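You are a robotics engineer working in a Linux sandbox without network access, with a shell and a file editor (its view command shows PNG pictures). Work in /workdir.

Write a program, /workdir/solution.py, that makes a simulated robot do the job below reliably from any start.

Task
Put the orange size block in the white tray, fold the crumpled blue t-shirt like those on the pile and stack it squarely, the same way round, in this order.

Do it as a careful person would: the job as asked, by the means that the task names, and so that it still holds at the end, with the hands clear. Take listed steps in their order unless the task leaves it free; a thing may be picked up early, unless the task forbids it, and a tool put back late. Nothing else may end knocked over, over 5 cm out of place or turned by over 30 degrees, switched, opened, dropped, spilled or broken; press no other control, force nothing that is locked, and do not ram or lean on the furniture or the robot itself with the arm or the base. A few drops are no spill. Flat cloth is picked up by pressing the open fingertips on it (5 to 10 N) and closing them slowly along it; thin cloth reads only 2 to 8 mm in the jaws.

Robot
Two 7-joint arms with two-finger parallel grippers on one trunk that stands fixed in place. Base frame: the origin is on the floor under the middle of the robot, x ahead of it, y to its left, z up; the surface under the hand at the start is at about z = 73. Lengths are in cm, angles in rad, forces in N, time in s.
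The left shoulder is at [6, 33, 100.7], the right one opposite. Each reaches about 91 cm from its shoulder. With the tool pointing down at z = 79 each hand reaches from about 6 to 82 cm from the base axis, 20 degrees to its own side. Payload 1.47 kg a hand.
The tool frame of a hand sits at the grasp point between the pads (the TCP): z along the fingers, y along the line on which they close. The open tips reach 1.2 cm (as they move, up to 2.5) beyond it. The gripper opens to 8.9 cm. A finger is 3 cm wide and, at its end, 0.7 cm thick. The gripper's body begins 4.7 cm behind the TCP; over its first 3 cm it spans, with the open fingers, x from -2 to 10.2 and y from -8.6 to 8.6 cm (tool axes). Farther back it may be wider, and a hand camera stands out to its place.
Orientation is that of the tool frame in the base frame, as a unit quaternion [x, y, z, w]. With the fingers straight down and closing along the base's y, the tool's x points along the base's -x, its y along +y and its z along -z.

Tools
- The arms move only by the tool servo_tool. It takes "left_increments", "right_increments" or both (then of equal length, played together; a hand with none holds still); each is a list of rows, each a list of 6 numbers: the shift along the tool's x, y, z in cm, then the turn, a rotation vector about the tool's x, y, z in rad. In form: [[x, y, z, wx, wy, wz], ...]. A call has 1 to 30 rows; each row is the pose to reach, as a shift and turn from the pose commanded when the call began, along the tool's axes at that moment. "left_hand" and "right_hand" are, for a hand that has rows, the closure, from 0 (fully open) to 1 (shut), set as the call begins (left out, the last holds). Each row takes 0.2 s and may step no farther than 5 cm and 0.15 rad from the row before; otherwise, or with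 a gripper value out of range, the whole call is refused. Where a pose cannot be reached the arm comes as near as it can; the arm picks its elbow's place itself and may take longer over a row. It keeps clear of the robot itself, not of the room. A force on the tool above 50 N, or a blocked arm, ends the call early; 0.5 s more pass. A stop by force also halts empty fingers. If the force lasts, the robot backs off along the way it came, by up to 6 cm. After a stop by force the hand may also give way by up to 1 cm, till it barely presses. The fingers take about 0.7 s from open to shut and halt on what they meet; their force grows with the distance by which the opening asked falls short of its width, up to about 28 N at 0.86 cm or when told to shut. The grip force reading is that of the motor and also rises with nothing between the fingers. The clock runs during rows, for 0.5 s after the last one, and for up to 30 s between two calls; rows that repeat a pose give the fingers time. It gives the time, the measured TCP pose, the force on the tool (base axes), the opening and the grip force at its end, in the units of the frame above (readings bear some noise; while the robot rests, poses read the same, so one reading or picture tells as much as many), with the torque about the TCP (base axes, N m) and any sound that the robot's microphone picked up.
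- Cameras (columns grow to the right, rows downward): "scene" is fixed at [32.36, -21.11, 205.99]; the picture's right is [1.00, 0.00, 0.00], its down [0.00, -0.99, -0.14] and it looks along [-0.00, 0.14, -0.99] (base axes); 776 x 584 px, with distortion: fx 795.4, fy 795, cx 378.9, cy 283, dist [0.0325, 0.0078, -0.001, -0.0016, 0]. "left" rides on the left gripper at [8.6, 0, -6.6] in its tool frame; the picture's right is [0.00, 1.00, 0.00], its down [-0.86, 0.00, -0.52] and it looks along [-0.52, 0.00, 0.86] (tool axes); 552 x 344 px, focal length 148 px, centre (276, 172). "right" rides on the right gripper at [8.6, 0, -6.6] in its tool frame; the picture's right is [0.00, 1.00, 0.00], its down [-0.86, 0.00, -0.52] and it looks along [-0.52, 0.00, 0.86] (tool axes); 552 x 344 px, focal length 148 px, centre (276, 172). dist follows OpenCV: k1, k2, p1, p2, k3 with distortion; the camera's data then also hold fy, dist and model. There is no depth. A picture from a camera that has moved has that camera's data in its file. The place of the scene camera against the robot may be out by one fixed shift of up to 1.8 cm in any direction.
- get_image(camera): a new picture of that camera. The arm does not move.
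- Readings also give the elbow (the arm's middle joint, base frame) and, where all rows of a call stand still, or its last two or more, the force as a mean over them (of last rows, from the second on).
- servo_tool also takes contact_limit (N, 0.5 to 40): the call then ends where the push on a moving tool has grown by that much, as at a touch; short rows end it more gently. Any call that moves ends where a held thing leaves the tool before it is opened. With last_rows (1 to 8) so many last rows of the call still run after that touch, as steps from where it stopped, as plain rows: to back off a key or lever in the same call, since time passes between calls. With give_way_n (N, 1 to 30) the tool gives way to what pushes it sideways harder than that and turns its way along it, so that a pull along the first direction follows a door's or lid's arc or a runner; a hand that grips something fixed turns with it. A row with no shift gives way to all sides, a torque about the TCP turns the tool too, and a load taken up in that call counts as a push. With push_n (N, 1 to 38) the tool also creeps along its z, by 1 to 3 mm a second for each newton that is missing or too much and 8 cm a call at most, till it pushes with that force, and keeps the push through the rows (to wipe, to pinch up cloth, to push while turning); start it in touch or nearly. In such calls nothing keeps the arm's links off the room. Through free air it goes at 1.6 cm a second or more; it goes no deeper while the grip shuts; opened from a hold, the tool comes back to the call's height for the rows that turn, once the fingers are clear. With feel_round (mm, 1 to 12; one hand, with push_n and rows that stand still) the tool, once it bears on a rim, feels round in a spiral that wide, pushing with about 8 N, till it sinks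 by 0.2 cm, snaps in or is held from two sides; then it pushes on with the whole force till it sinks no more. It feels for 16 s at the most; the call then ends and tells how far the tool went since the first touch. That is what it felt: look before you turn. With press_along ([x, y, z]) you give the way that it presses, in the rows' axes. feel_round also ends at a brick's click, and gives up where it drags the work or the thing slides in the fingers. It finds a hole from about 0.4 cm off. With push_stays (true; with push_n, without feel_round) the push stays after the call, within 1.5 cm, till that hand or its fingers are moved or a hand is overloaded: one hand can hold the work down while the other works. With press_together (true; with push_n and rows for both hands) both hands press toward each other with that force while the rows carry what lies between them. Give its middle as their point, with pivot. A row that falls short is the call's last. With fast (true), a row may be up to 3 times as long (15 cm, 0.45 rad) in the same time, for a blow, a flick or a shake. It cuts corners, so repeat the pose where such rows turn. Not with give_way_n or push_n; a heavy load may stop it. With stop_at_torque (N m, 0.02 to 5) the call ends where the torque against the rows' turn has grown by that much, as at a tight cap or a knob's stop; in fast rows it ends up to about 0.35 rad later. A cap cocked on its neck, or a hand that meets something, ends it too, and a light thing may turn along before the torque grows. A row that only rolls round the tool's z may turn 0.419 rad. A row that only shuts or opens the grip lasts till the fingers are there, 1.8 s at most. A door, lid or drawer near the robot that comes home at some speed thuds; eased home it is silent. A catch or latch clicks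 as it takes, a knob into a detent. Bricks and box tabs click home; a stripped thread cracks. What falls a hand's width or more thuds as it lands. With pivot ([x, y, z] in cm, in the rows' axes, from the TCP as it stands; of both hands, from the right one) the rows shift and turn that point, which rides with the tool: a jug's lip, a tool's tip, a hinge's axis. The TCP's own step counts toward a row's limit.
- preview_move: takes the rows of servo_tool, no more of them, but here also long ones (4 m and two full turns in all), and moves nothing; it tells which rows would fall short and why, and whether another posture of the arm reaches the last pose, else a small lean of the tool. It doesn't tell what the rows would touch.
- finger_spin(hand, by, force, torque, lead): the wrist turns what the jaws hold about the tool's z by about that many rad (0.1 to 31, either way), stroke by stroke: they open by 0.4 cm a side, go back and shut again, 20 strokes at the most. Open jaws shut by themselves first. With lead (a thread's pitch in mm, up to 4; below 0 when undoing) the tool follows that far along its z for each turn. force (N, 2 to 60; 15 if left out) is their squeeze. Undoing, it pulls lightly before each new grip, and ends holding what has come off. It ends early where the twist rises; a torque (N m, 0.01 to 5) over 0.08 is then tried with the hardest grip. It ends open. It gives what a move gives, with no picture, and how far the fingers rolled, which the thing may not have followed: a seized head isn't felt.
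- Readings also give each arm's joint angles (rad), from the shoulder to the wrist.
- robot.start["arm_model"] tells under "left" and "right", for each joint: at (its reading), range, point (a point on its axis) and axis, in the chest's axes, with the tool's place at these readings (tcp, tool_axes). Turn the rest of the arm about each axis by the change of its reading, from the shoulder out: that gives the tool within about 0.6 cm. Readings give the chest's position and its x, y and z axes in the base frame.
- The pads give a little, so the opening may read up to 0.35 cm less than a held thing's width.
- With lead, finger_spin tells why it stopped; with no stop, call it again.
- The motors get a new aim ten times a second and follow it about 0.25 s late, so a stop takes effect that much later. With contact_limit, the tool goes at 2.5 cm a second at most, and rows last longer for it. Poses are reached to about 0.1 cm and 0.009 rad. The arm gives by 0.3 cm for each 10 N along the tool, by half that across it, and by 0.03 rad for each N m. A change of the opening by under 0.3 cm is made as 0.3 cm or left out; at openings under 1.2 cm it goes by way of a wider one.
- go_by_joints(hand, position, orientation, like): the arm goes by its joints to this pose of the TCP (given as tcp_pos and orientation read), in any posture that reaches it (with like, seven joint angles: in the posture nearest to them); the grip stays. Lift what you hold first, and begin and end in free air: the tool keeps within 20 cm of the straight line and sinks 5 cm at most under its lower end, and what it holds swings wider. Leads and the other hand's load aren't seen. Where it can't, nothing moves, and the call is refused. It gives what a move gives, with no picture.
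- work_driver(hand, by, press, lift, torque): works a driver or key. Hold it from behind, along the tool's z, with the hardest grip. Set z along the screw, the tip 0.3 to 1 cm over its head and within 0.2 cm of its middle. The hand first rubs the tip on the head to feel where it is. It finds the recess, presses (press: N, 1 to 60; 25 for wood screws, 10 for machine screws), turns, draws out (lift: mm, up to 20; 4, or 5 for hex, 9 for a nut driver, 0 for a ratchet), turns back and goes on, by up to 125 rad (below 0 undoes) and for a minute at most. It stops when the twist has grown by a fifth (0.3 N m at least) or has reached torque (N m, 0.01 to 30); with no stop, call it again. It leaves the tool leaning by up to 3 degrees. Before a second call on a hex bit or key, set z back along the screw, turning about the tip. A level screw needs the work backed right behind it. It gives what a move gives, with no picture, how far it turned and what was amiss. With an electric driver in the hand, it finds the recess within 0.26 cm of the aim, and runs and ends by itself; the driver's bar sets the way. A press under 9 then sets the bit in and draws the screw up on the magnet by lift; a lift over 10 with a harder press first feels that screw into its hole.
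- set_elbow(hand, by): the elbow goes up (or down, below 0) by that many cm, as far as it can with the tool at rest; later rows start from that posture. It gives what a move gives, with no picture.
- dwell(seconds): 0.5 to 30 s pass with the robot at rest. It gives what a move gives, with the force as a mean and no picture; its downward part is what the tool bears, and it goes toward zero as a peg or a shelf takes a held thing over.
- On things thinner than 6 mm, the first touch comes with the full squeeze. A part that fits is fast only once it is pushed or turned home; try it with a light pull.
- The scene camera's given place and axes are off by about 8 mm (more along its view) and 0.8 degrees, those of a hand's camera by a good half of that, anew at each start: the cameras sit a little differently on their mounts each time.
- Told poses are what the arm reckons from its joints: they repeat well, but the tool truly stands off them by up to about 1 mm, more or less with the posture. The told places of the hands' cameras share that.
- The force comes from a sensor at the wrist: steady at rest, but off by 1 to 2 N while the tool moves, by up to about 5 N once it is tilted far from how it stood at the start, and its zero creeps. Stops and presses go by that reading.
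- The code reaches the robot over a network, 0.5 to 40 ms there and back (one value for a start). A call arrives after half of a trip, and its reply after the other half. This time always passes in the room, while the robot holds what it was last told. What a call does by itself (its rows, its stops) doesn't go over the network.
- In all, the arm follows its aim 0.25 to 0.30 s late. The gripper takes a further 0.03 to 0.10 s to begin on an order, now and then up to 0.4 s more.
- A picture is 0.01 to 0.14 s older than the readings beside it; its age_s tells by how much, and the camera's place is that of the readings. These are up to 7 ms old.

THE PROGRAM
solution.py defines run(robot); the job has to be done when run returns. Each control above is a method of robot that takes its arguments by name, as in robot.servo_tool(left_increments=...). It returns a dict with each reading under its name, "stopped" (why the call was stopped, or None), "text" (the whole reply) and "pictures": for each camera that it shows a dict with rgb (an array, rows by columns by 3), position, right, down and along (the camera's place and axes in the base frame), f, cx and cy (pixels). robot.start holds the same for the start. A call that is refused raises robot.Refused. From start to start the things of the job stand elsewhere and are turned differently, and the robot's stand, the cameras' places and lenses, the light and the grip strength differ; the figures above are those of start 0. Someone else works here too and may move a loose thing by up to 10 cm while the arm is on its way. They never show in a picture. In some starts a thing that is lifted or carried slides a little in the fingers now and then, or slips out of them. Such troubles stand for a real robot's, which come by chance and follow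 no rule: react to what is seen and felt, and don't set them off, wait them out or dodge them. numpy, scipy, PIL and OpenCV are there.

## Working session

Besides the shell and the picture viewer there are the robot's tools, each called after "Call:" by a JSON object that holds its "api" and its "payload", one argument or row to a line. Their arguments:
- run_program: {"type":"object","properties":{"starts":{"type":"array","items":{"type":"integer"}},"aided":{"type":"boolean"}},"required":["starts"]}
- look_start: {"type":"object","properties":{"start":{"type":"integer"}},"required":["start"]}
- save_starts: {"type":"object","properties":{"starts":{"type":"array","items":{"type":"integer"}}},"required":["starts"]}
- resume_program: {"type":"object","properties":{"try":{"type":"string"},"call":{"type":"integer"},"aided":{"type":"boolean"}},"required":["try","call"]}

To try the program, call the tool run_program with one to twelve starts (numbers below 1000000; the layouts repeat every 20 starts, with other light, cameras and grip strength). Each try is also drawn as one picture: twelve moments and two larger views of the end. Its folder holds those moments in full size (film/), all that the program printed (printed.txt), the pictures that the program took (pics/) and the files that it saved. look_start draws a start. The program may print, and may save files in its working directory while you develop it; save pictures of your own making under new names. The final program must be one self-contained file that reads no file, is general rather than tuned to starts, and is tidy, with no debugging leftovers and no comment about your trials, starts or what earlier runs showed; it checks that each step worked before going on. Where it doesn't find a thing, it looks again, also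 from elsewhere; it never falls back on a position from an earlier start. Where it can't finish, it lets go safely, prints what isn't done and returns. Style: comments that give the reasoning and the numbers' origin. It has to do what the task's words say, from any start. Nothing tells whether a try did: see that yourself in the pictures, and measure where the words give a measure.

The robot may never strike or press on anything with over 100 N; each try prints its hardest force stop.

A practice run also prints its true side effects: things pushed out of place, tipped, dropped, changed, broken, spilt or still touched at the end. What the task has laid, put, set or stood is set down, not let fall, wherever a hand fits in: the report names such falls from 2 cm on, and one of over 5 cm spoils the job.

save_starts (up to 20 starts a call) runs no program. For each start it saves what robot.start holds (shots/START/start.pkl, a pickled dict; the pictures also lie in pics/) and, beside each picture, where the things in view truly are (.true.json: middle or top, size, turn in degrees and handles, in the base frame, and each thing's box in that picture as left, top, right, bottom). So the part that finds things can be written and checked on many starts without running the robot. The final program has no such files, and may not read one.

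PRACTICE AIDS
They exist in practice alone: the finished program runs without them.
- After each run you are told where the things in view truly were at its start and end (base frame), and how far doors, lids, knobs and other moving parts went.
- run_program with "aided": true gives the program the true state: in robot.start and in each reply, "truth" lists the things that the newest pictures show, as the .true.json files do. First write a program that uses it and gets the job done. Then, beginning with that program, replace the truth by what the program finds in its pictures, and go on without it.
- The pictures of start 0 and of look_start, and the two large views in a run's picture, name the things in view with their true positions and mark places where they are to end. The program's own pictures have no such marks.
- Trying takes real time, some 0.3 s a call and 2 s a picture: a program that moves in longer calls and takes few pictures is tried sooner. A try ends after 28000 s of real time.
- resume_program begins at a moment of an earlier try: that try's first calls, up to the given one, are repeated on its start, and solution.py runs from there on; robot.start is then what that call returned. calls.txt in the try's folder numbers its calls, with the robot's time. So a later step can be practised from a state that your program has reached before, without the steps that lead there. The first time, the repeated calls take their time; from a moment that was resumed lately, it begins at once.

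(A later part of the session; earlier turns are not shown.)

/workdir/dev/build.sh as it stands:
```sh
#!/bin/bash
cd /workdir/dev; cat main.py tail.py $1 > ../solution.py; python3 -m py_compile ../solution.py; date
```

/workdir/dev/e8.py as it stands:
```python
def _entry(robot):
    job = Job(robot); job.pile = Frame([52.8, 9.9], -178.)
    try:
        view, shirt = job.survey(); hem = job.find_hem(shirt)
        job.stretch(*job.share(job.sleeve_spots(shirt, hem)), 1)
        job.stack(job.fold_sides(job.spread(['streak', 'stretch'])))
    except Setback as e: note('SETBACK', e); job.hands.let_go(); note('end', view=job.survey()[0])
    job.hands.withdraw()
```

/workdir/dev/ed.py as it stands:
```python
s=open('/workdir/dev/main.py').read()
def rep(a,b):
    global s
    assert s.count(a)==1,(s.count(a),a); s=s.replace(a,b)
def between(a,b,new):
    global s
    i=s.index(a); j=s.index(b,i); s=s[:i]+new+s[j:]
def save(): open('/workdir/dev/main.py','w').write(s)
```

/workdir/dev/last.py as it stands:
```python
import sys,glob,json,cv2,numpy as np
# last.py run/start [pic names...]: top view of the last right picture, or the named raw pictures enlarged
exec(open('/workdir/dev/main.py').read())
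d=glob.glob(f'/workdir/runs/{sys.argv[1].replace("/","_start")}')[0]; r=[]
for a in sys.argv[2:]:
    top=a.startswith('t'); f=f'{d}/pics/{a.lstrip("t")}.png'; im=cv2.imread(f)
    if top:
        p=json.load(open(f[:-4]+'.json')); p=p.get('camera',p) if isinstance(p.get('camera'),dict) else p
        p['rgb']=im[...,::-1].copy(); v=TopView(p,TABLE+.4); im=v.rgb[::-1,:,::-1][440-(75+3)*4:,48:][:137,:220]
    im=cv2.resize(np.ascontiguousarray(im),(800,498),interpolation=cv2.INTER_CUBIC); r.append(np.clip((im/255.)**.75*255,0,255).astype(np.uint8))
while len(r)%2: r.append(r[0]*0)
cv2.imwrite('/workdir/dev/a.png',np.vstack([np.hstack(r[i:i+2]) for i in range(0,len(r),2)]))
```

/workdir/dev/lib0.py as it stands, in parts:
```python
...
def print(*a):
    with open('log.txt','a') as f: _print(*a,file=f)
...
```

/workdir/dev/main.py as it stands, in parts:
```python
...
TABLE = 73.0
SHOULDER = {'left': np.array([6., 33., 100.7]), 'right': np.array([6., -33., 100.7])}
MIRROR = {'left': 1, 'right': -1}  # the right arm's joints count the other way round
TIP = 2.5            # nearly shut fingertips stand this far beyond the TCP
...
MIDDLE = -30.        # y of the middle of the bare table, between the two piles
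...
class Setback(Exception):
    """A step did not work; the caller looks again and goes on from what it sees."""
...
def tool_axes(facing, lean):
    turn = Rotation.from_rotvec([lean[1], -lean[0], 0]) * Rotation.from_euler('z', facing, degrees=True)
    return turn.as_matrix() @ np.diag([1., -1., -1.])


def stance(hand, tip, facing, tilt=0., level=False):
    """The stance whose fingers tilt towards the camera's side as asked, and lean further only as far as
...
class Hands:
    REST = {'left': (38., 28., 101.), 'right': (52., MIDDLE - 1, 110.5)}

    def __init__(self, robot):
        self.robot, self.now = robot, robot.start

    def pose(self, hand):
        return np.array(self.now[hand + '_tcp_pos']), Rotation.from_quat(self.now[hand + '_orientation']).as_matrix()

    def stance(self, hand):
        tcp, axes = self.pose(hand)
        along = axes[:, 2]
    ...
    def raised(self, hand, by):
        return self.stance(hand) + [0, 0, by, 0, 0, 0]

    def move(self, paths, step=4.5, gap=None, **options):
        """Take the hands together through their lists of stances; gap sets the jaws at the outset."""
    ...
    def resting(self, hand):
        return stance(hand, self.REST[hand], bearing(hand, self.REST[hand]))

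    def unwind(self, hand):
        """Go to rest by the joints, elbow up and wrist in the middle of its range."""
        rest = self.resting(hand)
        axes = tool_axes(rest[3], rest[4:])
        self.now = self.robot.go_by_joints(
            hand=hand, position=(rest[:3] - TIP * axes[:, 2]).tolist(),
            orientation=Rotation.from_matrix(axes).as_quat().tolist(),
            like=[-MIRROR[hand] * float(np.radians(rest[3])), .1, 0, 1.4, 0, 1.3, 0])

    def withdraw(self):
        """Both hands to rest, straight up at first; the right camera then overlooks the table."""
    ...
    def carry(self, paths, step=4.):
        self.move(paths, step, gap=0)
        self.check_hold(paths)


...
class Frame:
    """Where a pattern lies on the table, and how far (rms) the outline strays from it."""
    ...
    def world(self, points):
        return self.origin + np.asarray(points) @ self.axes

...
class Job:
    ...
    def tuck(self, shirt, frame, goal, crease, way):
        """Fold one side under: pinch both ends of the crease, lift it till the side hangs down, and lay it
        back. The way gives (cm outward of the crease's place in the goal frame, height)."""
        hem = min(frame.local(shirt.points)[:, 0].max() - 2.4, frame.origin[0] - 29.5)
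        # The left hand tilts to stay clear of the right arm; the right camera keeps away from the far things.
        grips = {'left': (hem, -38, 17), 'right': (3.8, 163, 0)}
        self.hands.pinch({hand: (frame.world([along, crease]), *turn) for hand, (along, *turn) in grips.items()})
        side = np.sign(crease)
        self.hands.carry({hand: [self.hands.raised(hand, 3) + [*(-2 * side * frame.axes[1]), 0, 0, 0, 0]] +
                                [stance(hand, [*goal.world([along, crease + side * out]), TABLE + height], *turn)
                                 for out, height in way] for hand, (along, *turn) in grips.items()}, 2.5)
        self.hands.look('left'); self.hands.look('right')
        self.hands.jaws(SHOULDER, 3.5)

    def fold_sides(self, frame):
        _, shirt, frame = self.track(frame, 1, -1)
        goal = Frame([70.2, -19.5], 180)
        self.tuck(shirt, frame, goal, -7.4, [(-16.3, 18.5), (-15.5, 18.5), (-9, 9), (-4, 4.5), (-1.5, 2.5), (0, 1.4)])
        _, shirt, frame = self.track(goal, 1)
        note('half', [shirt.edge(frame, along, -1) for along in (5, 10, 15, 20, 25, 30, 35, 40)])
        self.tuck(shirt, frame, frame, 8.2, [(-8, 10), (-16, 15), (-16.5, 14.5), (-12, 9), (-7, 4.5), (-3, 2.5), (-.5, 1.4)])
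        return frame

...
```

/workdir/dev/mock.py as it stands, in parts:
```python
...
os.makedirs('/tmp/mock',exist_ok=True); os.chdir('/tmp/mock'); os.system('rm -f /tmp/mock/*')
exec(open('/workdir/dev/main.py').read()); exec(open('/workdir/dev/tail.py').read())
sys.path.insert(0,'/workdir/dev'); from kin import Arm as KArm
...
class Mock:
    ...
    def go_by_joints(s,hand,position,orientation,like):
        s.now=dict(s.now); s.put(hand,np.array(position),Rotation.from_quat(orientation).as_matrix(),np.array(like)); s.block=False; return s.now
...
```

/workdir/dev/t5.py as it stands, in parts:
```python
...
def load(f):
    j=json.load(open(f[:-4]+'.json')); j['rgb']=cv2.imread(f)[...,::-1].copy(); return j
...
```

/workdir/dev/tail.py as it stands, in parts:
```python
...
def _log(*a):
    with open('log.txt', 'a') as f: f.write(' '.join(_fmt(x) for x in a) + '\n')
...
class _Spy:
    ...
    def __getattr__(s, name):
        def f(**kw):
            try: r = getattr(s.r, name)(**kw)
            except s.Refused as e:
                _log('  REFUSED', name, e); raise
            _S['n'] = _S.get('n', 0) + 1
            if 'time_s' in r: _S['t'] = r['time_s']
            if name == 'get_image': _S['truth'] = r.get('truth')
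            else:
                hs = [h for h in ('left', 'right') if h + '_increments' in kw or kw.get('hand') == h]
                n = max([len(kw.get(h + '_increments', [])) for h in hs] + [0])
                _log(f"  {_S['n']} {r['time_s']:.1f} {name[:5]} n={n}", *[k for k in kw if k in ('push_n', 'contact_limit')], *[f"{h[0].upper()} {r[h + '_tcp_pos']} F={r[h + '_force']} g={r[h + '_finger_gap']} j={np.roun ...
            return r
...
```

```bash
cd /workdir; cat runs/028_start9/log.txt | cut -c1-260 | tail -26;  python3 dev/zoom.py 3 1.2 028/9:0,1,3
```

```text
## v00 t=253 call=10 real=110 spread lay_from_hem hem 0.22 ends 48.3 area 1118
  11 256.3 servo n=13 L [39.04, -14.36, 76.07] F=[0.5, -0.2, 0.7] g=3.44 j=[-1.4, -0.9, 2.2, 1.7, 0.9, 1.0, -1.2] R [36.85, -42.91, 76.21] F=[0.1, 0.3, -0.3] g=3.52 j=[1.2, -0.1, -1.6, 2.8, -0.3, 0.4, -1.6] 
  12 257.4 servo n=3 push_n L [39.12, -14.48, 75.69] F=[-1.5, 1.9, 9.1] g=3.48 j=[-1.4, -0.9, 2.2, 1.7, 0.9, 1.0, -1.2] R [37.01, -42.93, 75.61] F=[0.2, 0.5, 5.4] g=3.55 j=[1.4, -0.1, -1.8, 2.8, -0.4, 0.4, -1.6] 
  13 259.6 servo n=2 push_n L [39.11, -14.52, 75.72] F=[-0.7, 0.2, 7.0] g=0.36 j=[-1.4, -0.9, 2.2, 1.7, 0.9, 1.0, -1.2] R [37.06, -42.9, 75.66] F=[-1.8, 0.0, 9.8] g=0.43 j=[1.4, -0.1, -1.8, 2.8, -0.3, 0.4, -1.6] 
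  14 263.4 servo n=15 L [43.72, -12.23, 121.8] F=[0.4, 0.3, -0.5] g=0.36 j=[-1.6, -0.5, 1.9, 1.0, 0.6, 1.7, -1.0] R [43.95, -41.18, 121.81] F=[0.5, 0.3, -0.5] g=0.4 j=[0.8, -0.3, -0.8, 1.5, -0.2, 1.8, -1.6] 
  15 269.3 servo n=27 L [27.76, -15.75, 76.75] F=[0.5, -0.2, 1.1] g=0.32 j=[-1.1, -0.8, 2.1, 1.9, 0.9, 0.9, -1.0] R [27.74, -44.43, 76.65] F=[0.5, 0.1, 0.1] g=0.4 j=[0.3, -0.4, -1.0, 3.0, -0.8, 0.5, -1.5] 
  16 270.5 servo n=1 L [27.72, -15.74, 76.75] F=[0.3, -0.6, 0.8] g=4.04 j=[-1.1, -0.8, 2.1, 1.9, 0.9, 0.9, -1.0] R [27.71, -44.42, 76.66] F=[0.3, 0.1, 0.0] g=4.0 j=[0.3, -0.4, -1.0, 3.0, -0.8, 0.5, -1.5] 
  17 274.6 servo n=14 L [38.19, 27.94, 103.4] F=[0.4, -0.4, 0.8] g=4.04 j=[-0.8, -0.7, 0.7, 2.3, 0.4, 1.5, -0.4] R [52.06, -31.07, 113.11] F=[0.4, 0.1, 0.2] g=4.0 j=[0.4, -0.0, -0.3, 1.6, -0.0, 1.6, 0.0] 
##  t=275 call=18 real=208 flat? 0.20 0.27 0.02 -1.25 [69.0, -28.8] -178.18 -179.60 21.72 -19.67
    truth {'own_corners': [[27.2, -14.3, 73.4], [25.4, -45.8, 73.2], [58.0, -49.2, 73.1], [58.8, -13.8, 76.1]], 'neck': [67.1, -28.7, 73.2], 'lies_open': 0.9, 'top_z': 77.4}
## v01 t=275 call=18 real=208 spread flat hem 0.27 ends 49.1 area 1397
    truth {'own_corners': [[27.2, -14.3, 73.4], [25.4, -45.8, 73.2], [58.0, -49.2, 73.1], [58.8, -13.8, 76.1]], 'neck': [67.1, -28.7, 73.2], 'lies_open': 0.9, 'top_z': 77.4}
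## v02 t=275 call=19 real=208 track [69.0, -29.0] -177.74 0.20
  20 280.7 servo n=23 L [28.7, -22.6, 76.41] F=[0.6, -0.5, 0.8] g=3.52 j=[-1.0, -1.0, 2.1, 1.9, 1.1, 0.7, -0.1] R [64.84, -21.68, 76.16] F=[0.4, -0.1, 0.3] g=3.52 j=[0.2, 0.7, -0.0, 1.7, 0.0, 0.8, -2.7] 
  21 281.8 servo n=3 push_n L [28.87, -22.8, 76.0] F=[-0.8, 0.7, 6.8] g=3.55 j=[-1.0, -1.0, 2.1, 1.8, 1.1, 0.7, -0.1] R [64.91, -21.58, 75.68] F=[-0.3, -0.5, 5.1] g=3.52 j=[0.2, 0.7, -0.0, 1.7, 0.0, 0.8, -2.7] 
  22 287.5 servo n=2 push_n L [29.08, -22.86, 76.02] F=[1.3, 0.3, 7.6] g=0.4 j=[-1.0, -1.0, 2.1, 1.8, 1.1, 0.7, -0.1] R [65.01, -21.65, 75.71] F=[-0.6, -0.6, 6.8] g=0.48 j=[0.2, 0.7, -0.0, 1.7, 0.0, 0.8, -2.7] 
  23 290.8 servo n=21 L [30.01, -27.79, 93.05] F=[1.2, -0.2, 0.0] g=0.4 j=[-1.1, -0.8, 2.1, 1.6, 0.7, 1.0, 0.2] R [66.34, -28.37, 93.37] F=[-0.2, -0.4, -0.6] g=0.43 j=[-0.3, 0.5, 0.5, 1.5, -0.2, 1.2, -2.6] 
##  t=291 call=23 real=282 SETBACK the left arm fell short
  24 292.1 servo n=3 L [30.55, -28.2, 83.4] F=[0.9, -0.1, 0.2] g=0.4 j=[-1.4, -1.0, 2.3, 1.2, 0.8, 1.2, 0.2] R [66.35, -28.35, 83.53] F=[-0.2, -0.1, -0.2] g=0.43 j=[-0.3, 0.6, 0.4, 1.6, -0.3, 1.0, -2.6] 
  25 294.0 servo n=1 L [30.57, -28.2, 83.49] F=[0.6, -0.3, 0.8] g=4.0 j=[-1.4, -1.0, 2.3, 1.2, 0.8, 1.2, 0.2] R [66.34, -28.39, 83.57] F=[0.3, 0.3, 0.1] g=3.96 j=[-0.3, 0.6, 0.4, 1.6, -0.3, 1.0, -2.6] 
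  26 298.9 servo n=22 L [37.99, 28.04, 103.56] F=[0.5, -0.8, 0.5] g=4.0 j=[-0.5, -0.6, 0.5, 2.3, 0.3, 1.4, -0.3] R [51.95, -30.95, 112.91] F=[0.5, -0.2, -0.1] g=3.96 j=[-0.2, -0.0, 0.2, 1.6, 0.0, 1.6, 0.0] 
  27 299.9 go_by n=0 L [37.98, 28.0, 103.52] F=[0.1, -0.1, 0.5] g=4.0 j=[-0.7, -0.7, 0.6, 2.3, 0.4, 1.4, -0.4] 
  28 300.9 go_by n=0 R [52.01, -31.04, 113.0] F=[0.0, 0.1, 0.1] g=3.96 j=[-0.2, -0.0, 0.2, 1.6, 0.0, 1.6, -0.0] 
    truth {'own_corners': [[26.7, -24.0, 73.5], [25.6, -37.3, 73.3], [58.3, -46.5, 74.1], [57.4, -22.7, 73.8]], 'neck': [68.3, -29.9, 73.3], 'lies_open': 0.48, 'top_z': 77.5}
## v03 t=301 call=29 real=302 end
END t=301 real=302
```

View /workdir/dev/a.png

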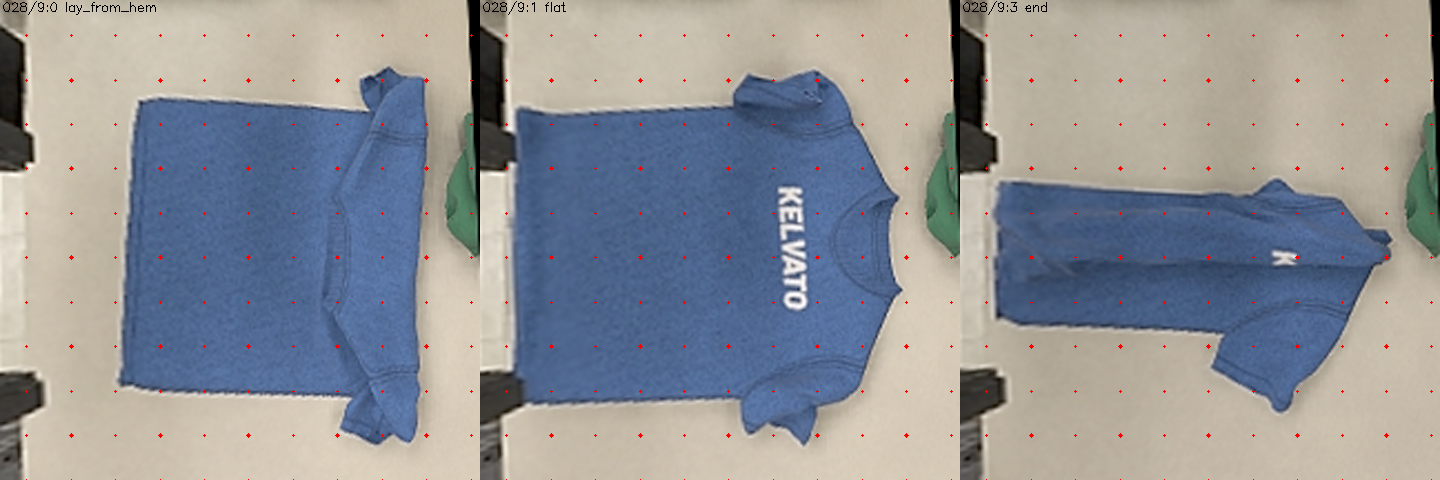

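```bash
cd /workdir; cat > dev/e10.py <<'E'
def prev(h, robot, paths, step=4.):
    class P:
        def servo_tool(s, **kw):
            kw = {k: v for k, v in kw.items() if 'incre' in k}
            r = robot.r.preview_move(**kw); _log('   PREVIEW', r['text'][:200].replace('\n', ' | ')); raise Setback('p')
    old = h.robot; h.robot = P()
    try: h.move(paths, step)
    except Setback: pass
    h.robot = old
def goj(h, hand, st, like):
    axes = tool_axes(st[3], st[4:])
    try: h.now = h.robot.go_by_joints(hand=hand, position=(st[:3] - TIP * axes[:, 2]).tolist(), orientation=Rotation.from_matrix(axes).as_quat().tolist(), like=like)
    except h.robot.Refused: pass
    _log('    like', like, 'elbow', h.now[hand + '_elbow'])
def _entry(robot):
    job = Job(robot); h = job.hands
    h.unwind('right'); h.withdraw()
    for like in ([.5, -.6, -.3, 2.3, -.2, 1.4, .2], [0, -.5, 0, 2.3, 0, 1.3, 0], [1., -.6, -.6, 2.3, -.3, 1.4, .3]):
        goj(h, 'left', h.resting('left'), like)
    facing, tilt = -38, 17
    def at(x, y, z): return {'left': stance('left', [x, y, TABLE + z], facing, tilt), 'right': stance('right', [66, y - 2, TABLE + z], 163)}
    h.move({k: [v] for k, v in at(31, -20, 14).items()}, gap=0)
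    for like in (None, [-1., -.9, 2.1, 1.8, 1., .8, 0], [.8, .4, .4, 2., -.8, .6, 1.], [.2, .5, 1., 2., -1., .8, 1.2]):
        if like: goj(h, 'left', at(31, -20, 14)['left'], like)
        for z in (17.5, 1):
            for x in (29.5,):
                _log('z', z, 'x', x, 'row k is y = -20-k+1 after', 'first rows')
                pts = [(-20, z)] + [(-20 - k, z) for k in range(1, 16)]
                prev(h, robot, {k: [at(x, *p)[k] for p in pts] for k in SHOULDER}, 40)
E
dev/build.sh e10.py
```

```text
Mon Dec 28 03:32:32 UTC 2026
```

Call:
{"api": "run_program", "payload": {
  "starts": [9],
  "aided": true
}}

```text
start 9: the program ran to its end; ended at 27 s after 17 calls; force stops 0; side effects: none; picture: runs/029_start9/film.png
truly, at the start (base frame, cm): orange size block middle [35.9, 9.2, 78.6], turned -85.0 degrees; team tee tray top [60.3, 10.2, 73.4], turned -90.0 degrees; blue t-shirt middle [47.7, -33.7, 76.2], its own corners (two of the hem, then the upper outer ends) [[56.2, -32.3, 73.2], [48.5, -34.2, 73.1], [42.9, -23.9, 73.1], [53.4, -41.1, 73.1]], the middle of its top edge [38.7, -31.0, 73.2], 20% lying open; folded blue t-shirt middle [40.6, 9.8, 76.1], turned -88.0 degrees; folded blue t-shirt middle [40.5, 9.0, 74.0], turned -90.0 degrees; white tray middle [60.3, 10.2, 74.1], turned -90.0 degrees
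truly, at the end (base frame, cm): orange size block middle [35.9, 9.2, 78.6], turned -85.0 degrees; team tee tray top [60.3, 10.2, 73.4], turned -90.0 degrees; blue t-shirt middle [47.7, -33.7, 76.2], its own corners (two of the hem, then the upper outer ends) [[56.2, -32.3, 73.2], [48.5, -34.2, 73.1], [42.9, -23.9, 73.1], [53.4, -41.1, 73.1]], the middle of its top edge [38.7, -31.0, 73.2], 20% lying open; green shorts middle [81.9, -21.3, 76.5], its own corners (two of the hem, then the upper outer ends) [[77.1, -20.0, 73.1], [77.7, -31.9, 73.1], [88.7, -32.9, 73.5], [90.9, -18.1, 73.2]], the middle of its top edge [84.1, -28.8, 73.1], 17% lying open; folded blue t-shirt middle [40.6, 9.8, 76.1], turned -88.0 degrees; folded blue t-shirt middle [40.5, 9.0, 74.0], turned -90.0 degrees; white tray middle [60.3, 10.2, 74.1], turned -90.0 degrees
```

```bash
cd /workdir; cat runs/029_start9/log.txt | cut -c1-300
```

```text
  1 3.8 go_by n=0 R [52.03, -31.0, 113.03] F=[0.2, 0.0, 0.3] g=8.88 j=[-0.0, -0.0, 0.1, 1.6, 0.0, 1.6, -0.0] 
  2 9.1 servo n=24 L [37.93, 27.97, 103.43] F=[-0.2, -0.4, 0.3] g=8.88 j=[0.0, -0.5, 0.1, 2.3, 0.1, 1.3, -0.0] 
  3 10.4 go_by n=0 L [37.99, 28.0, 103.52] F=[0.4, 0.1, -0.3] g=8.88 j=[0.5, -0.6, -0.3, 2.3, -0.1, 1.3, 0.1] 
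    like [0.50, -0.60, -0.30, 2.30, -0.20, 1.40, 0.20] elbow [-3.19, 39.70, 128.20]
  4 11.6 go_by n=0 L [38.02, 28.0, 103.5] F=[0.2, 0.0, 0.0] g=8.88 j=[0.1, -0.5, 0.1, 2.3, 0.0, 1.3, -0.0] 
    like [0, -0.50, 0, 2.30, 0, 1.30, 0] elbow [-4.39, 33.51, 128.62]
  5 13.2 go_by n=0 L [38.02, 28.0, 103.47] F=[0.3, 0.0, 0.2] g=8.88 j=[0.9, -0.6, -0.5, 2.3, -0.3, 1.4, 0.3] 
    like [1.00, -0.60, -0.60, 2.30, -0.30, 1.40, 0.30] elbow [-0.90, 45.48, 126.79]
  6 18.0 servo n=21 L [30.45, -19.62, 89.87] F=[0.3, 0.1, 0.2] g=0.0 j=[1.3, 0.3, -0.2, 2.0, -0.1, 0.6, 0.6] R [65.99, -21.82, 89.5] F=[0.3, 0.5, 0.6] g=0.0 j=[-0.0, 0.6, 0.3, 1.5, -0.2, 1.1, -2.6] 
z 17.50 x 29.50 row k is y = -20-k+1 after first rows
   PREVIEW left hand would fall short: row 13, 14, 15, 16 (row 13: the arm would meet the other arm; short by 0.7 cm and 0.0 rad; no clear posture reaches the last pose from here; it does with the tool turned by
z 1 x 29.50 row k is y = -20-k+1 after first rows
   PREVIEW every row is in reach
  7 22.0 go_by n=0 L [30.42, -19.64, 89.84] F=[0.2, 0.4, 0.4] g=0.0 j=[-0.9, -0.7, 1.8, 1.9, 0.8, 0.8, -0.0] 
    like [-1.00, -0.90, 2.10, 1.80, 1.00, 0.80, 0] elbow [-3.81, 13.90, 121.28]
z 17.50 x 29.50 row k is y = -20-k+1 after first rows
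   PREVIEW left hand would fall short: row 13, 14, 15, 16 (row 13: the arm would meet the other arm; short by 1.0 cm and 0.0 rad; no clear posture reaches the last pose from here; it does with the tool turned by
z 1 x 29.50 row k is y = -20-k+1 after first rows
   PREVIEW every row is in reach
  8 25.1 go_by n=0 L [30.47, -19.57, 89.81] F=[-0.1, -0.2, 0.1] g=0.0 j=[0.5, 0.4, 0.7, 2.0, -0.6, 0.7, 0.9] 
    like [0.80, 0.40, 0.40, 2.00, -0.80, 0.60, 1.00] elbow [16.20, 23.00, 126.80]
z 17.50 x 29.50 row k is y = -20-k+1 after first rows
   PREVIEW left hand would fall short: row 13, 14, 15, 16 (row 13: the arm would meet the other arm; short by 1.0 cm and 0.0 rad; no clear posture reaches the last pose from here; it does with the tool turned by
z 1 x 29.50 row k is y = -20-k+1 after first rows
   PREVIEW every row is in reach
  9 27.1 go_by n=0 L [30.42, -19.55, 89.79] F=[-0.1, 0.2, 0.6] g=0.0 j=[0.2, 0.5, 1.1, 1.9, -0.9, 0.9, 1.1] 
    like [0.20, 0.50, 1.00, 2.00, -1.00, 0.80, 1.20] elbow [21.70, 24.89, 124.69]
z 17.50 x 29.50 row k is y = -20-k+1 after first rows
   PREVIEW left hand would fall short: row 13, 14, 15, 16 (row 13: the arm would meet the other arm; short by 1.0 cm and 0.0 rad; no clear posture reaches the last pose from here; it does with the tool turned by
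z 1 x 29.50 row k is y = -20-k+1 after first rows
   PREVIEW every row is in reach
END t=27 real=28
```

```bash
cd /workdir; python3 - <<'E'
exec(open('dev/ed.py').read())
rep("goal = Frame([70.2, -19.5], 180)","goal = Frame([70., -18.3], 180)")
rep("""        side = np.sign(crease)
        self.hands.carry({hand: [self.hands.raised(hand, 3) + [*(-2 * side * frame.axes[1]), 0, 0, 0, 0]] +
                                [stance(hand, [*goal.world([along, crease + side * out]), TABLE + height], *turn)
                                 for out, height in way] for hand, (along, *turn) in grips.items()}, 2.5)
""","""        side = np.sign(crease)
        # Without a sleeve the hem's end needs less room, which keeps the left wrist off the right arm.
        share = {'left': .87, 'right': 1}
        self.hands.carry({hand: [self.hands.raised(hand, 3) + [*(-2 * side * frame.axes[1]), 0, 0, 0, 0]] +
                                [stance(hand, [*goal.world([along, crease + side * out * share[hand]]),
                                               TABLE + height * share[hand]], *turn)
                                 for out, height in way] for hand, (along, *turn) in grips.items()}, 2.5)
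""")
rep("like=[-MIRROR[hand] * float(np.radians(rest[3])), .1, 0, 1.4, 0, 1.3, 0])","like=self.POSTURE[hand])")
rep("""    REST = {'left': (38., 28., 101.), 'right': (52., MIDDLE - 1, 110.5)}
""","""    REST = {'left': (38., 28., 101.), 'right': (52., MIDDLE - 1, 110.5)}
    POSTURE = {'left': [.5, -.6, -.3, 2.3, -.1, 1.3, .1], 'right': [0, 0, .1, 1.6, 0, 1.6, 0]}
""")
save()
s=open('dev/tail.py').read()
s=s.replace("if r['stopped'] else '')","if r['stopped'] else '', 'TEXT ' + r['text'][:300].replace('\\n', '|') if 'short' in r['text'] else '')")
open('dev/tail.py','w').write(s)
E
dev/build.sh e8.py
```

```text
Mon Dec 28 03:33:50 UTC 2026
```

Call:
{"api": "resume_program", "payload": {
  "try": "020_start9",
  "call": 98,
  "aided": true
}}

```text
start 9: the program ran to its end; ended at 354 s after 51 calls; force stops 0; side effects: none; picture: runs/030_start9/film.png
truly, at the start (base frame, cm): orange size block middle [35.9, 9.2, 78.6], turned -85.0 degrees; team tee tray top [60.3, 10.2, 73.4], turned -90.0 degrees; blue t-shirt middle [47.7, -33.7, 76.2], its own corners (two of the hem, then the upper outer ends) [[56.2, -32.3, 73.2], [48.5, -34.2, 73.1], [42.9, -23.9, 73.1], [53.4, -41.1, 73.1]], the middle of its top edge [38.7, -31.0, 73.2], 20% lying open; folded blue t-shirt middle [40.6, 9.8, 76.1], turned -88.0 degrees; folded blue t-shirt middle [40.5, 9.0, 74.0], turned -90.0 degrees; white tray middle [60.3, 10.2, 74.1], turned -90.0 degrees
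truly, at the end (base frame, cm): orange size block middle [59.0, 10.9, 74.8], turned -92.0 degrees; team tee tray top [60.0, 10.2, 73.4], turned -90.0 degrees; blue t-shirt middle [40.9, 8.9, 78.7], its own corners (two of the hem, then the upper outer ends) [[52.8, 16.8, 78.2], [51.8, 1.5, 78.8], [46.4, 11.6, 79.8], [44.1, 9.5, 77.9]], the middle of its top edge [50.8, 8.7, 78.7], 27% lying open; folded blue t-shirt middle [40.6, 9.8, 76.1], turned -88.0 degrees; folded blue t-shirt middle [40.5, 9.0, 74.0], turned -90.0 degrees; white tray middle [60.0, 10.2, 74.1], turned -90.0 degrees
```

```bash
cd /workdir; cat runs/030_start9/log.txt | cut -c1-260 | tail -n +18;  python3 dev/zoom.py 3 1.2 030/9:1,3-7
```

```text
    truth {'own_corners': [[26.8, -14.5, 73.2], [25.5, -45.2, 73.2], [56.4, -49.0, 73.1], [58.1, -15.1, 75.1]], 'neck': [67.2, -28.7, 73.2], 'lies_open': 0.9, 'top_z': 76.3}
## v01 t=276 call=17 real=222 spread flat hem 0.30 ends 49.5 area 1396
    truth {'own_corners': [[26.8, -14.5, 73.2], [25.5, -45.2, 73.2], [56.4, -49.0, 73.1], [58.1, -15.1, 75.1]], 'neck': [67.2, -28.7, 73.2], 'lies_open': 0.9, 'top_z': 76.3}
## v02 t=276 call=18 real=223 track [69.2, -29.0] -177.81 0.20
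  19 281.1 servo n=23 L [28.46, -22.66, 76.4] F=[0.0, -0.7, 0.6] g=3.44 j=[-1.0, -1.0, 2.1, 1.9, 1.1, 0.7, -0.1] R [65.12, -21.64, 76.28] F=[0.6, 0.3, 0.3] g=3.48 j=[0.2, 0.7, -0.0, 1.7, 0.0, 0.8, -2.7]  
  20 282.3 servo n=3 push_n L [28.65, -22.71, 76.01] F=[-0.9, 0.7, 5.5] g=3.44 j=[-1.0, -1.0, 2.1, 1.9, 1.1, 0.7, -0.1] R [65.16, -21.68, 75.69] F=[-0.9, -0.4, 6.0] g=3.48 j=[0.2, 0.7, -0.0, 1.7, 0.0, 0.8, -2.7]  
  21 288.0 servo n=2 push_n L [28.84, -22.77, 76.02] F=[0.4, -0.3, 7.8] g=0.36 j=[-1.0, -1.0, 2.1, 1.9, 1.1, 0.7, -0.1] R [65.2, -21.78, 75.73] F=[-0.6, -0.4, 6.9] g=0.43 j=[0.2, 0.7, 0.0, 1.7, 0.0, 0.8, -2.7]  
  22 292.9 servo n=21 L [29.54, -10.36, 76.64] F=[0.7, -0.5, 1.1] g=0.36 j=[-0.9, -0.8, 2.0, 2.3, 1.2, 0.5, -0.4] R [66.04, -10.82, 76.35] F=[0.0, 0.0, -0.2] g=0.43 j=[0.3, 0.8, 0.0, 1.4, -0.0, 0.9, -2.5]  
  25 294.1 servo n=1 L [29.53, -10.37, 76.63] F=[0.5, -0.2, 0.6] g=3.44 j=[-0.9, -0.8, 2.0, 2.3, 1.2, 0.5, -0.4] R [66.04, -10.84, 76.35] F=[0.2, 0.1, -0.4] g=3.52 j=[0.3, 0.8, 0.0, 1.4, -0.0, 0.9, -2.5]  
  26 299.4 servo n=23 L [37.87, 28.08, 103.49] F=[0.6, -0.4, 0.4] g=3.44 j=[-0.6, -0.7, 0.6, 2.3, 0.4, 1.4, -0.4] R [52.07, -31.07, 113.03] F=[0.4, 0.3, 0.3] g=3.52 j=[0.4, -0.0, -0.3, 1.6, -0.0, 1.6, 0.0]  
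    truth {'own_corners': [[27.3, -10.1, 73.2], [25.9, -32.4, 73.2], [59.4, -41.4, 73.8], [57.0, -17.2, 73.1]], 'neck': [68.2, -16.8, 73.2], 'lies_open': 0.74, 'top_z': 75.7}
## v03 t=299 call=27 real=333 track [70.2, -17.4] 179.61 0.33
##  t=299 call=27 real=333 half [8.30, 8.28, 8.72, 8.69, 9.15, 9.12, 9.58, 11.30]
  28 304.7 servo n=23 L [29.12, -25.03, 76.46] F=[0.4, -0.4, 0.5] g=3.44 j=[-1.1, -1.0, 2.1, 1.8, 1.0, 0.7, -0.0] R [66.36, -25.62, 76.17] F=[0.1, 0.1, -0.2] g=3.52 j=[0.2, 0.7, -0.1, 1.6, 0.1, 0.8, -2.8]  
  29 305.9 servo n=3 push_n L [29.24, -25.23, 76.0] F=[0.1, 0.7, 5.9] g=3.48 j=[-1.1, -1.0, 2.2, 1.7, 1.1, 0.7, -0.0] R [66.49, -25.62, 75.69] F=[-0.2, 0.3, 5.4] g=3.52 j=[0.2, 0.7, -0.1, 1.6, 0.1, 0.8, -2.8]  
  30 308.4 servo n=2 push_n L [29.36, -25.29, 76.0] F=[0.8, 0.7, 6.5] g=0.32 j=[-1.1, -1.0, 2.2, 1.7, 1.1, 0.7, -0.0] R [66.58, -25.63, 75.7] F=[-0.4, -0.6, 6.5] g=0.36 j=[0.2, 0.7, -0.1, 1.6, 0.1, 0.8, -2.8]  
  31 313.3 servo n=21 L [28.78, -24.4, 76.58] F=[0.9, 0.2, 1.7] g=0.32 j=[-1.1, -1.0, 2.2, 1.8, 1.0, 0.7, -0.0] R [66.12, -25.15, 76.3] F=[0.1, 0.2, 0.8] g=0.36 j=[0.2, 0.7, -0.0, 1.6, 0.0, 0.8, -2.7]  
  34 314.5 servo n=1 L [28.77, -24.39, 76.57] F=[0.4, -0.1, 0.8] g=3.48 j=[-1.1, -1.0, 2.2, 1.8, 1.0, 0.7, -0.0] R [66.13, -25.14, 76.3] F=[0.0, 0.0, 0.1] g=3.44 j=[0.2, 0.7, -0.0, 1.6, 0.0, 0.8, -2.7]  
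  35 319.6 servo n=23 L [37.9, 28.05, 103.54] F=[0.6, 0.0, 0.3] g=3.52 j=[-0.6, -0.7, 0.6, 2.3, 0.3, 1.4, -0.3] R [51.98, -31.05, 113.09] F=[-0.1, 0.0, 0.3] g=3.44 j=[0.4, -0.0, -0.3, 1.6, -0.0, 1.6, 0.0]  
  36 322.3 servo n=10 R [36.83, 9.54, 109.36] F=[0.2, 0.1, -0.4] g=3.44 j=[0.8, 0.2, 0.2, 1.5, -0.0, 1.5, 1.0]  
    truth {'own_corners': [[26.8, -8.8, 73.2], [27.8, -24.1, 73.9], [60.2, -16.7, 73.5], [56.7, -18.2, 73.1]], 'neck': [67.4, -17.4, 73.2], 'lies_open': 0.49, 'top_z': 76.2}
## v04 t=322 call=37 real=423 pile [52.7, 10.0] -178.11 0.60
  38 325.3 servo n=11 R [52.08, -31.1, 112.97] F=[0.2, 0.2, -0.2] g=3.44 j=[0.3, -0.0, -0.2, 1.6, -0.0, 1.6, 0.0]  
    truth {'own_corners': [[26.8, -8.8, 73.2], [27.8, -24.1, 73.9], [60.2, -16.7, 73.5], [56.7, -18.2, 73.1]], 'neck': [67.4, -17.4, 73.2], 'lies_open': 0.49, 'top_z': 76.2}
## v05 t=325 call=39 real=428 track [69.4, -17.7] 178.19 0.29
##  t=325 call=39 real=428 strip [69.4, -17.7] [[8.30, 8.10, 8.50, 8.70, 9.20, 9.20, 9.60, 11.80], [7.90, 7.90, 7.70, 7.50, 7.30, 7.60, 8.90, 9.90]]
  40 328.9 servo n=15 L [47.55, -10.76, 77.2] F=[0.4, 0.1, 0.1] g=4.0 j=[-1.5, -1.0, 2.1, 1.7, 1.2, 1.1, 1.7] R [47.58, -23.12, 77.21] F=[-0.2, 0.4, -0.1] g=3.96 j=[0.3, 0.2, -0.1, 2.4, 0.3, 0.5, 1.5]  
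  41 330.1 servo n=3 push_n L [47.56, -10.85, 76.29] F=[0.5, 0.6, 0.6] g=4.0 j=[-1.6, -1.0, 2.1, 1.7, 1.2, 1.1, 1.7] R [47.59, -23.04, 76.28] F=[0.0, -0.5, 0.8] g=3.96 j=[0.3, 0.2, -0.1, 2.4, 0.3, 0.5, 1.5]  
  42 331.2 servo n=3 push_n L [47.64, -10.93, 75.81] F=[-0.8, 1.3, 7.5] g=4.04 j=[-1.6, -1.0, 2.1, 1.7, 1.2, 1.0, 1.7] R [47.65, -22.99, 75.99] F=[-0.3, -1.0, 4.2] g=3.96 j=[0.3, 0.3, -0.1, 2.4, 0.3, 0.5, 1.5]  
  43 332.4 servo n=3 push_n L [47.63, -10.93, 75.82] F=[0.1, 1.4, 6.3] g=4.04 j=[-1.6, -1.0, 2.1, 1.7, 1.2, 1.0, 1.7] R [47.68, -22.97, 75.94] F=[-1.1, -1.6, 7.7] g=4.0 j=[0.3, 0.3, -0.1, 2.4, 0.3, 0.4, 1.5]  
  44 334.9 servo n=2 push_n L [47.68, -10.98, 75.93] F=[0.1, 0.4, 7.0] g=0.43 j=[-1.6, -1.0, 2.1, 1.7, 1.2, 1.0, 1.7] R [47.67, -22.91, 76.0] F=[0.4, -1.1, 6.7] g=0.48 j=[0.3, 0.3, -0.1, 2.4, 0.3, 0.4, 1.5]  
  45 338.8 servo n=13 L [53.77, 16.1, 102.52] F=[0.7, 0.1, 0.5] g=0.43 j=[-1.6, -0.5, 1.5, 1.8, 0.7, 1.4, 1.5] R [54.49, 3.69, 102.39] F=[0.2, -0.4, -0.2] g=0.43 j=[0.5, 0.4, 0.1, 1.4, 0.1, 1.3, 2.1]  
  46 342.4 servo n=15 L [31.92, 15.49, 81.83] F=[0.7, 0.2, 0.7] g=0.43 j=[-0.6, -0.8, 1.3, 2.8, 1.1, 1.0, 1.3] R [32.3, 3.14, 81.86] F=[-0.2, -0.3, 0.1] g=0.43 j=[0.7, 0.1, 0.2, 2.4, 0.1, 0.5, 2.3]  
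  47 344.3 servo n=1 L [31.92, 15.49, 81.82] F=[0.5, 0.1, 0.7] g=3.52 j=[-0.6, -0.8, 1.3, 2.8, 1.1, 1.0, 1.3] R [32.3, 3.14, 81.86] F=[-0.4, -0.2, 0.0] g=3.52 j=[0.7, 0.1, 0.2, 2.4, 0.1, 0.5, 2.3]  
  48 348.0 servo n=16 L [38.08, 28.1, 103.44] F=[0.6, 0.2, 0.5] g=3.52 j=[-0.4, -0.6, 0.5, 2.3, 0.3, 1.4, -0.3] R [51.98, -31.06, 113.06] F=[-0.1, 0.0, -0.4] g=3.52 j=[0.4, -0.0, -0.3, 1.6, -0.0, 1.6, 0.0]  
  49 350.8 servo n=10 R [36.76, 9.7, 109.3] F=[0.3, -0.2, -0.5] g=3.52 j=[0.8, 0.2, 0.2, 1.5, -0.0, 1.5, 1.0]  
    truth {'own_corners': [[52.8, 16.8, 78.2], [51.8, 1.5, 78.8], [46.4, 11.6, 79.8], [44.1, 9.5, 77.9]], 'neck': [50.8, 8.7, 78.7], 'lies_open': 0.27, 'top_z': 81.0}
## v06 t=351 call=50 real=704 pile [29.6, 8.3] 1.61 0.86
  51 353.6 servo n=11 R [52.13, -31.02, 113.04] F=[0.0, 0.2, -0.1] g=3.52 j=[0.4, -0.0, -0.4, 1.6, -0.0, 1.6, 0.0]  
END t=354 real=706[ WARN:0@0.059] global loadsave.cpp:275 findDecoder imread_('/workdir/runs/030_start9/raw_v07.png'): can't open/read file: check file path/integrity
```

View /workdir/dev/a.png

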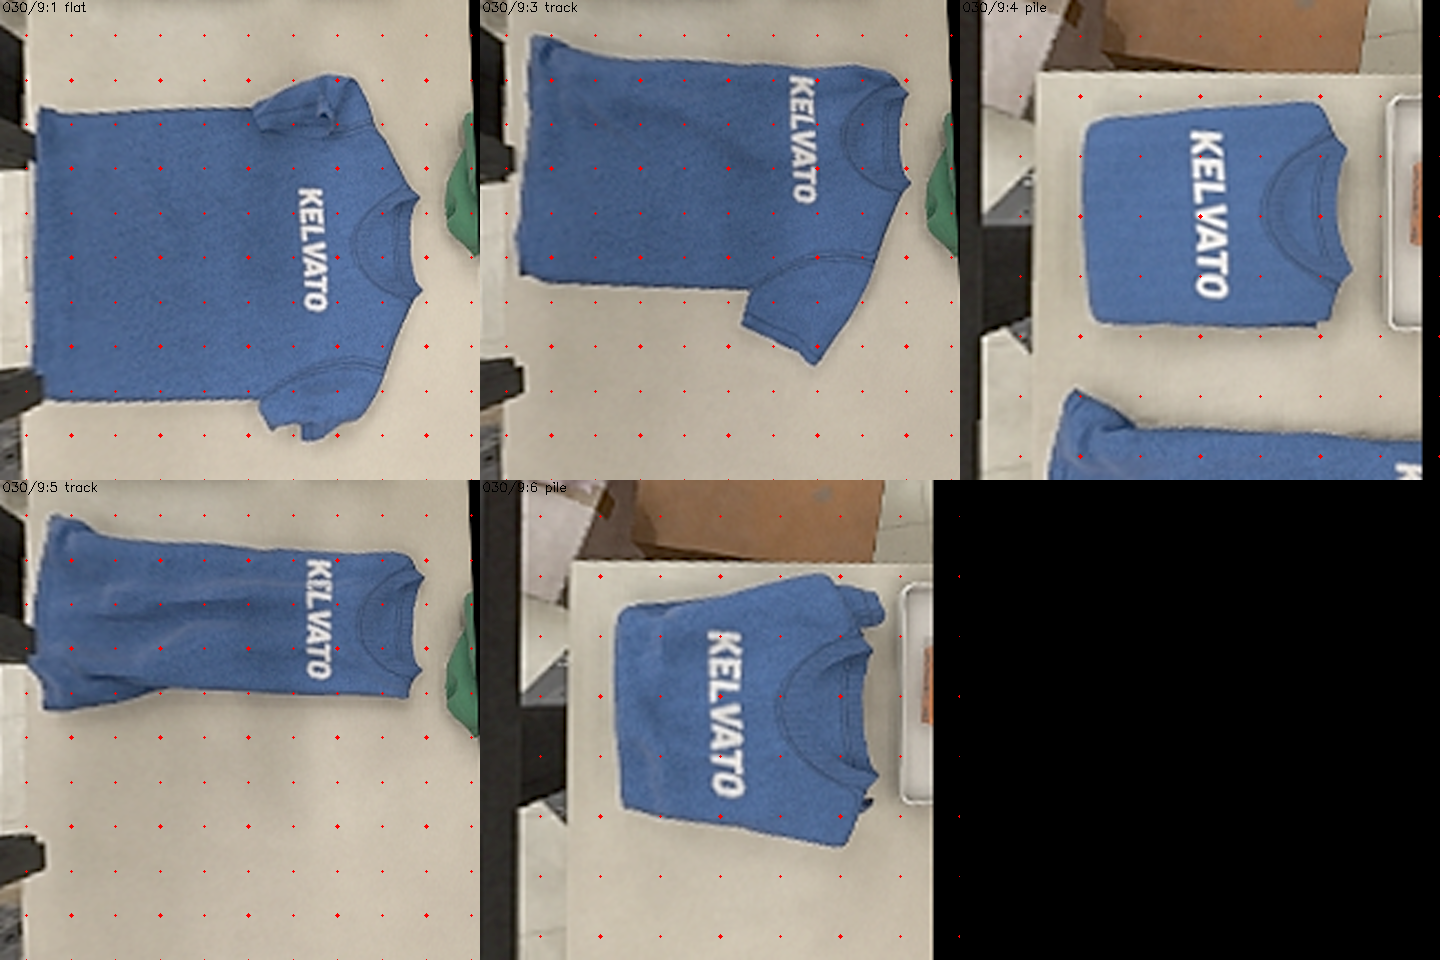

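View /workdir/runs/030_start9/film.png

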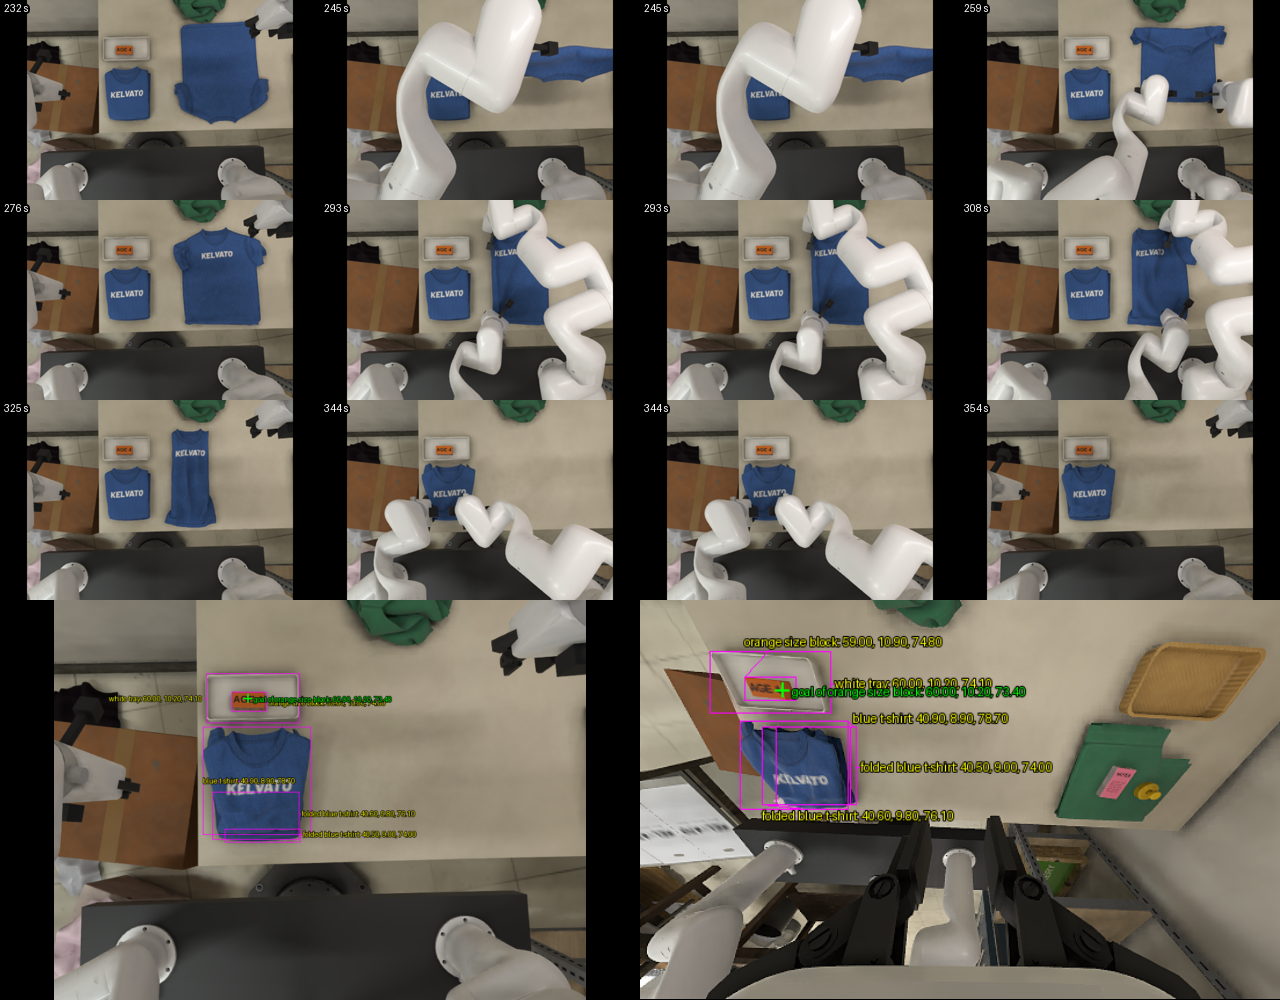

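```bash
cd /workdir; ls runs/030_start9/pics runs/030_start9/film; tail -42 runs/030_start9/calls.txt | tr '\n' ';'; python3 -c "
import json;print(json.dumps(json.load(open('shots/9/pics/'+sorted(f for f in __import__('os').listdir('shots/9/pics') if 'true' in f)[0])),indent=0)[:2500].replace('\n',''))"
```

```text
runs/030_start9/film:
00_232s.png
01_245s.png
02_245s.png
03_259s.png
04_276s.png
05_293s.png
06_293s.png
07_308s.png
08_325s.png
09_344s.png
10_344s.png
11_354s.png

runs/030_start9/pics:
127_right.json
127_right.png
128_right.json
128_right.png
137_right.json
137_right.png
147_right.json
147_right.png
148_right.json
148_right.png
154_left.json
154_left.png
155_right.json
155_right.png
158_right.json
158_right.png
164_left.json
164_left.png
165_right.json
165_right.png
169_right.json
169_right.png
172_right.json
172_right.png
184_right.json
184_right.png
108 258.1 s servo_tool;109 259.3 s servo_tool;110 261.4 s servo_tool;111 265.2 s servo_tool;112 271.2 s servo_tool;113 272.3 s servo_tool;114 275.8 s servo_tool;115 275.8 s get_image;116 275.9 s get_image;117 281.1 s servo_tool;118 282.3 s servo_tool;119 288.0 s servo_tool;120 292.9 s servo_tool;121 292.9 s get_image;122 292.9 s get_image;123 294.1 s servo_tool;124 299.4 s servo_tool;125 299.4 s get_image;126 304.7 s servo_tool;127 305.9 s servo_tool;128 308.4 s servo_tool;129 313.3 s servo_tool;130 313.3 s get_image;131 313.3 s get_image;132 314.5 s servo_tool;133 319.6 s servo_tool;134 322.3 s servo_tool;135 322.3 s get_image;136 325.3 s servo_tool;137 325.3 s get_image;138 328.9 s servo_tool;139 330.1 s servo_tool;140 331.2 s servo_tool;141 332.4 s servo_tool;142 334.9 s servo_tool;143 338.8 s servo_tool;144 342.4 s servo_tool;145 344.3 s servo_tool;146 348.0 s servo_tool;147 350.8 s servo_tool;148 350.8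 s get_image;149 353.6 s servo_tool;{"time_s": 0.0,"things": [{"name": "orange size block","centre": [35.9,9.2,78.6],"size": [7.0,3.5,2.8],"yaw": -85.0,"tilt": 0,"foot_top_z": [77.2,80.0],"box": [267,104,300,126]},{"name": "team tee tray","top": [60.3,10.2,73.4],"size": [19.4,9.4],"yaw": -90.0},{"name": "blue t-shirt","centre": [47.7,-33.7,76.2],"corners": [[58.0,-33.9,74.1],[42.7,-22.3,74.2],[36.8,-31.7,73.5],[55.0,-43.4,73.4]],"top_z": 83.8,"own_corners": [[56.2,-32.3,73.2],[48.5,-34.2,73.1],[42.9,-23.9,73.1],[53.4,-41.1,73.1]],"lies_open": 0.2,"neck": [38.7,-31.0,73.2],"box": [80,114,172,186]},{"name": "folded blue t-shirt","centre": [40.6,9.8,76.1],"size": [18.9,22.9,2.1],"yaw": -88.0,"tilt": 0,"foot_top_z": [75.1,77.2],"box": [246,80,323,170]},{"name": "folded blue t-shirt","centre": [40.5,9.0,74.0],"size": [18.9,22.9,2.1],"yaw": -90.0,"tilt": 0,"foot_top_z": [72.8,75.2],"box": [246,78,317,158]},{"name": "white tray","centre": [60.3,10.2,74.1],"size": [20.0,10.0,2.2],"yaw": -90.0,"tilt": 0,"foot_top_z": [73.0,75.2],"box": [253,175,316,202]}]}
```

```bash
cd /workdir; python3 dev/last.py 030/9 154_left 155_right 164_left 165_right 184_right 169_right; cp dev/a.png dev/b.png; python3 - <<'E'
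import cv2,numpy as np
r=[]
for f in ('08_325s','09_344s','11_354s'):
    im=cv2.imread(f'/workdir/runs/030_start9/film/{f}.png'); print(im.shape)
    h,w=im.shape[:2]; c=im[int(h*.1):int(h*.7),int(w*.24):int(w*.62)]; r.append(cv2.resize(c,(520,620),interpolation=cv2.INTER_CUBIC))
cv2.imwrite('/workdir/dev/a.png',np.clip((np.hstack(r)/255.)**.7*255,0,255).astype(np.uint8))
E
```

```text
(400, 640, 3)
(400, 640, 3)
(400, 640, 3)
```

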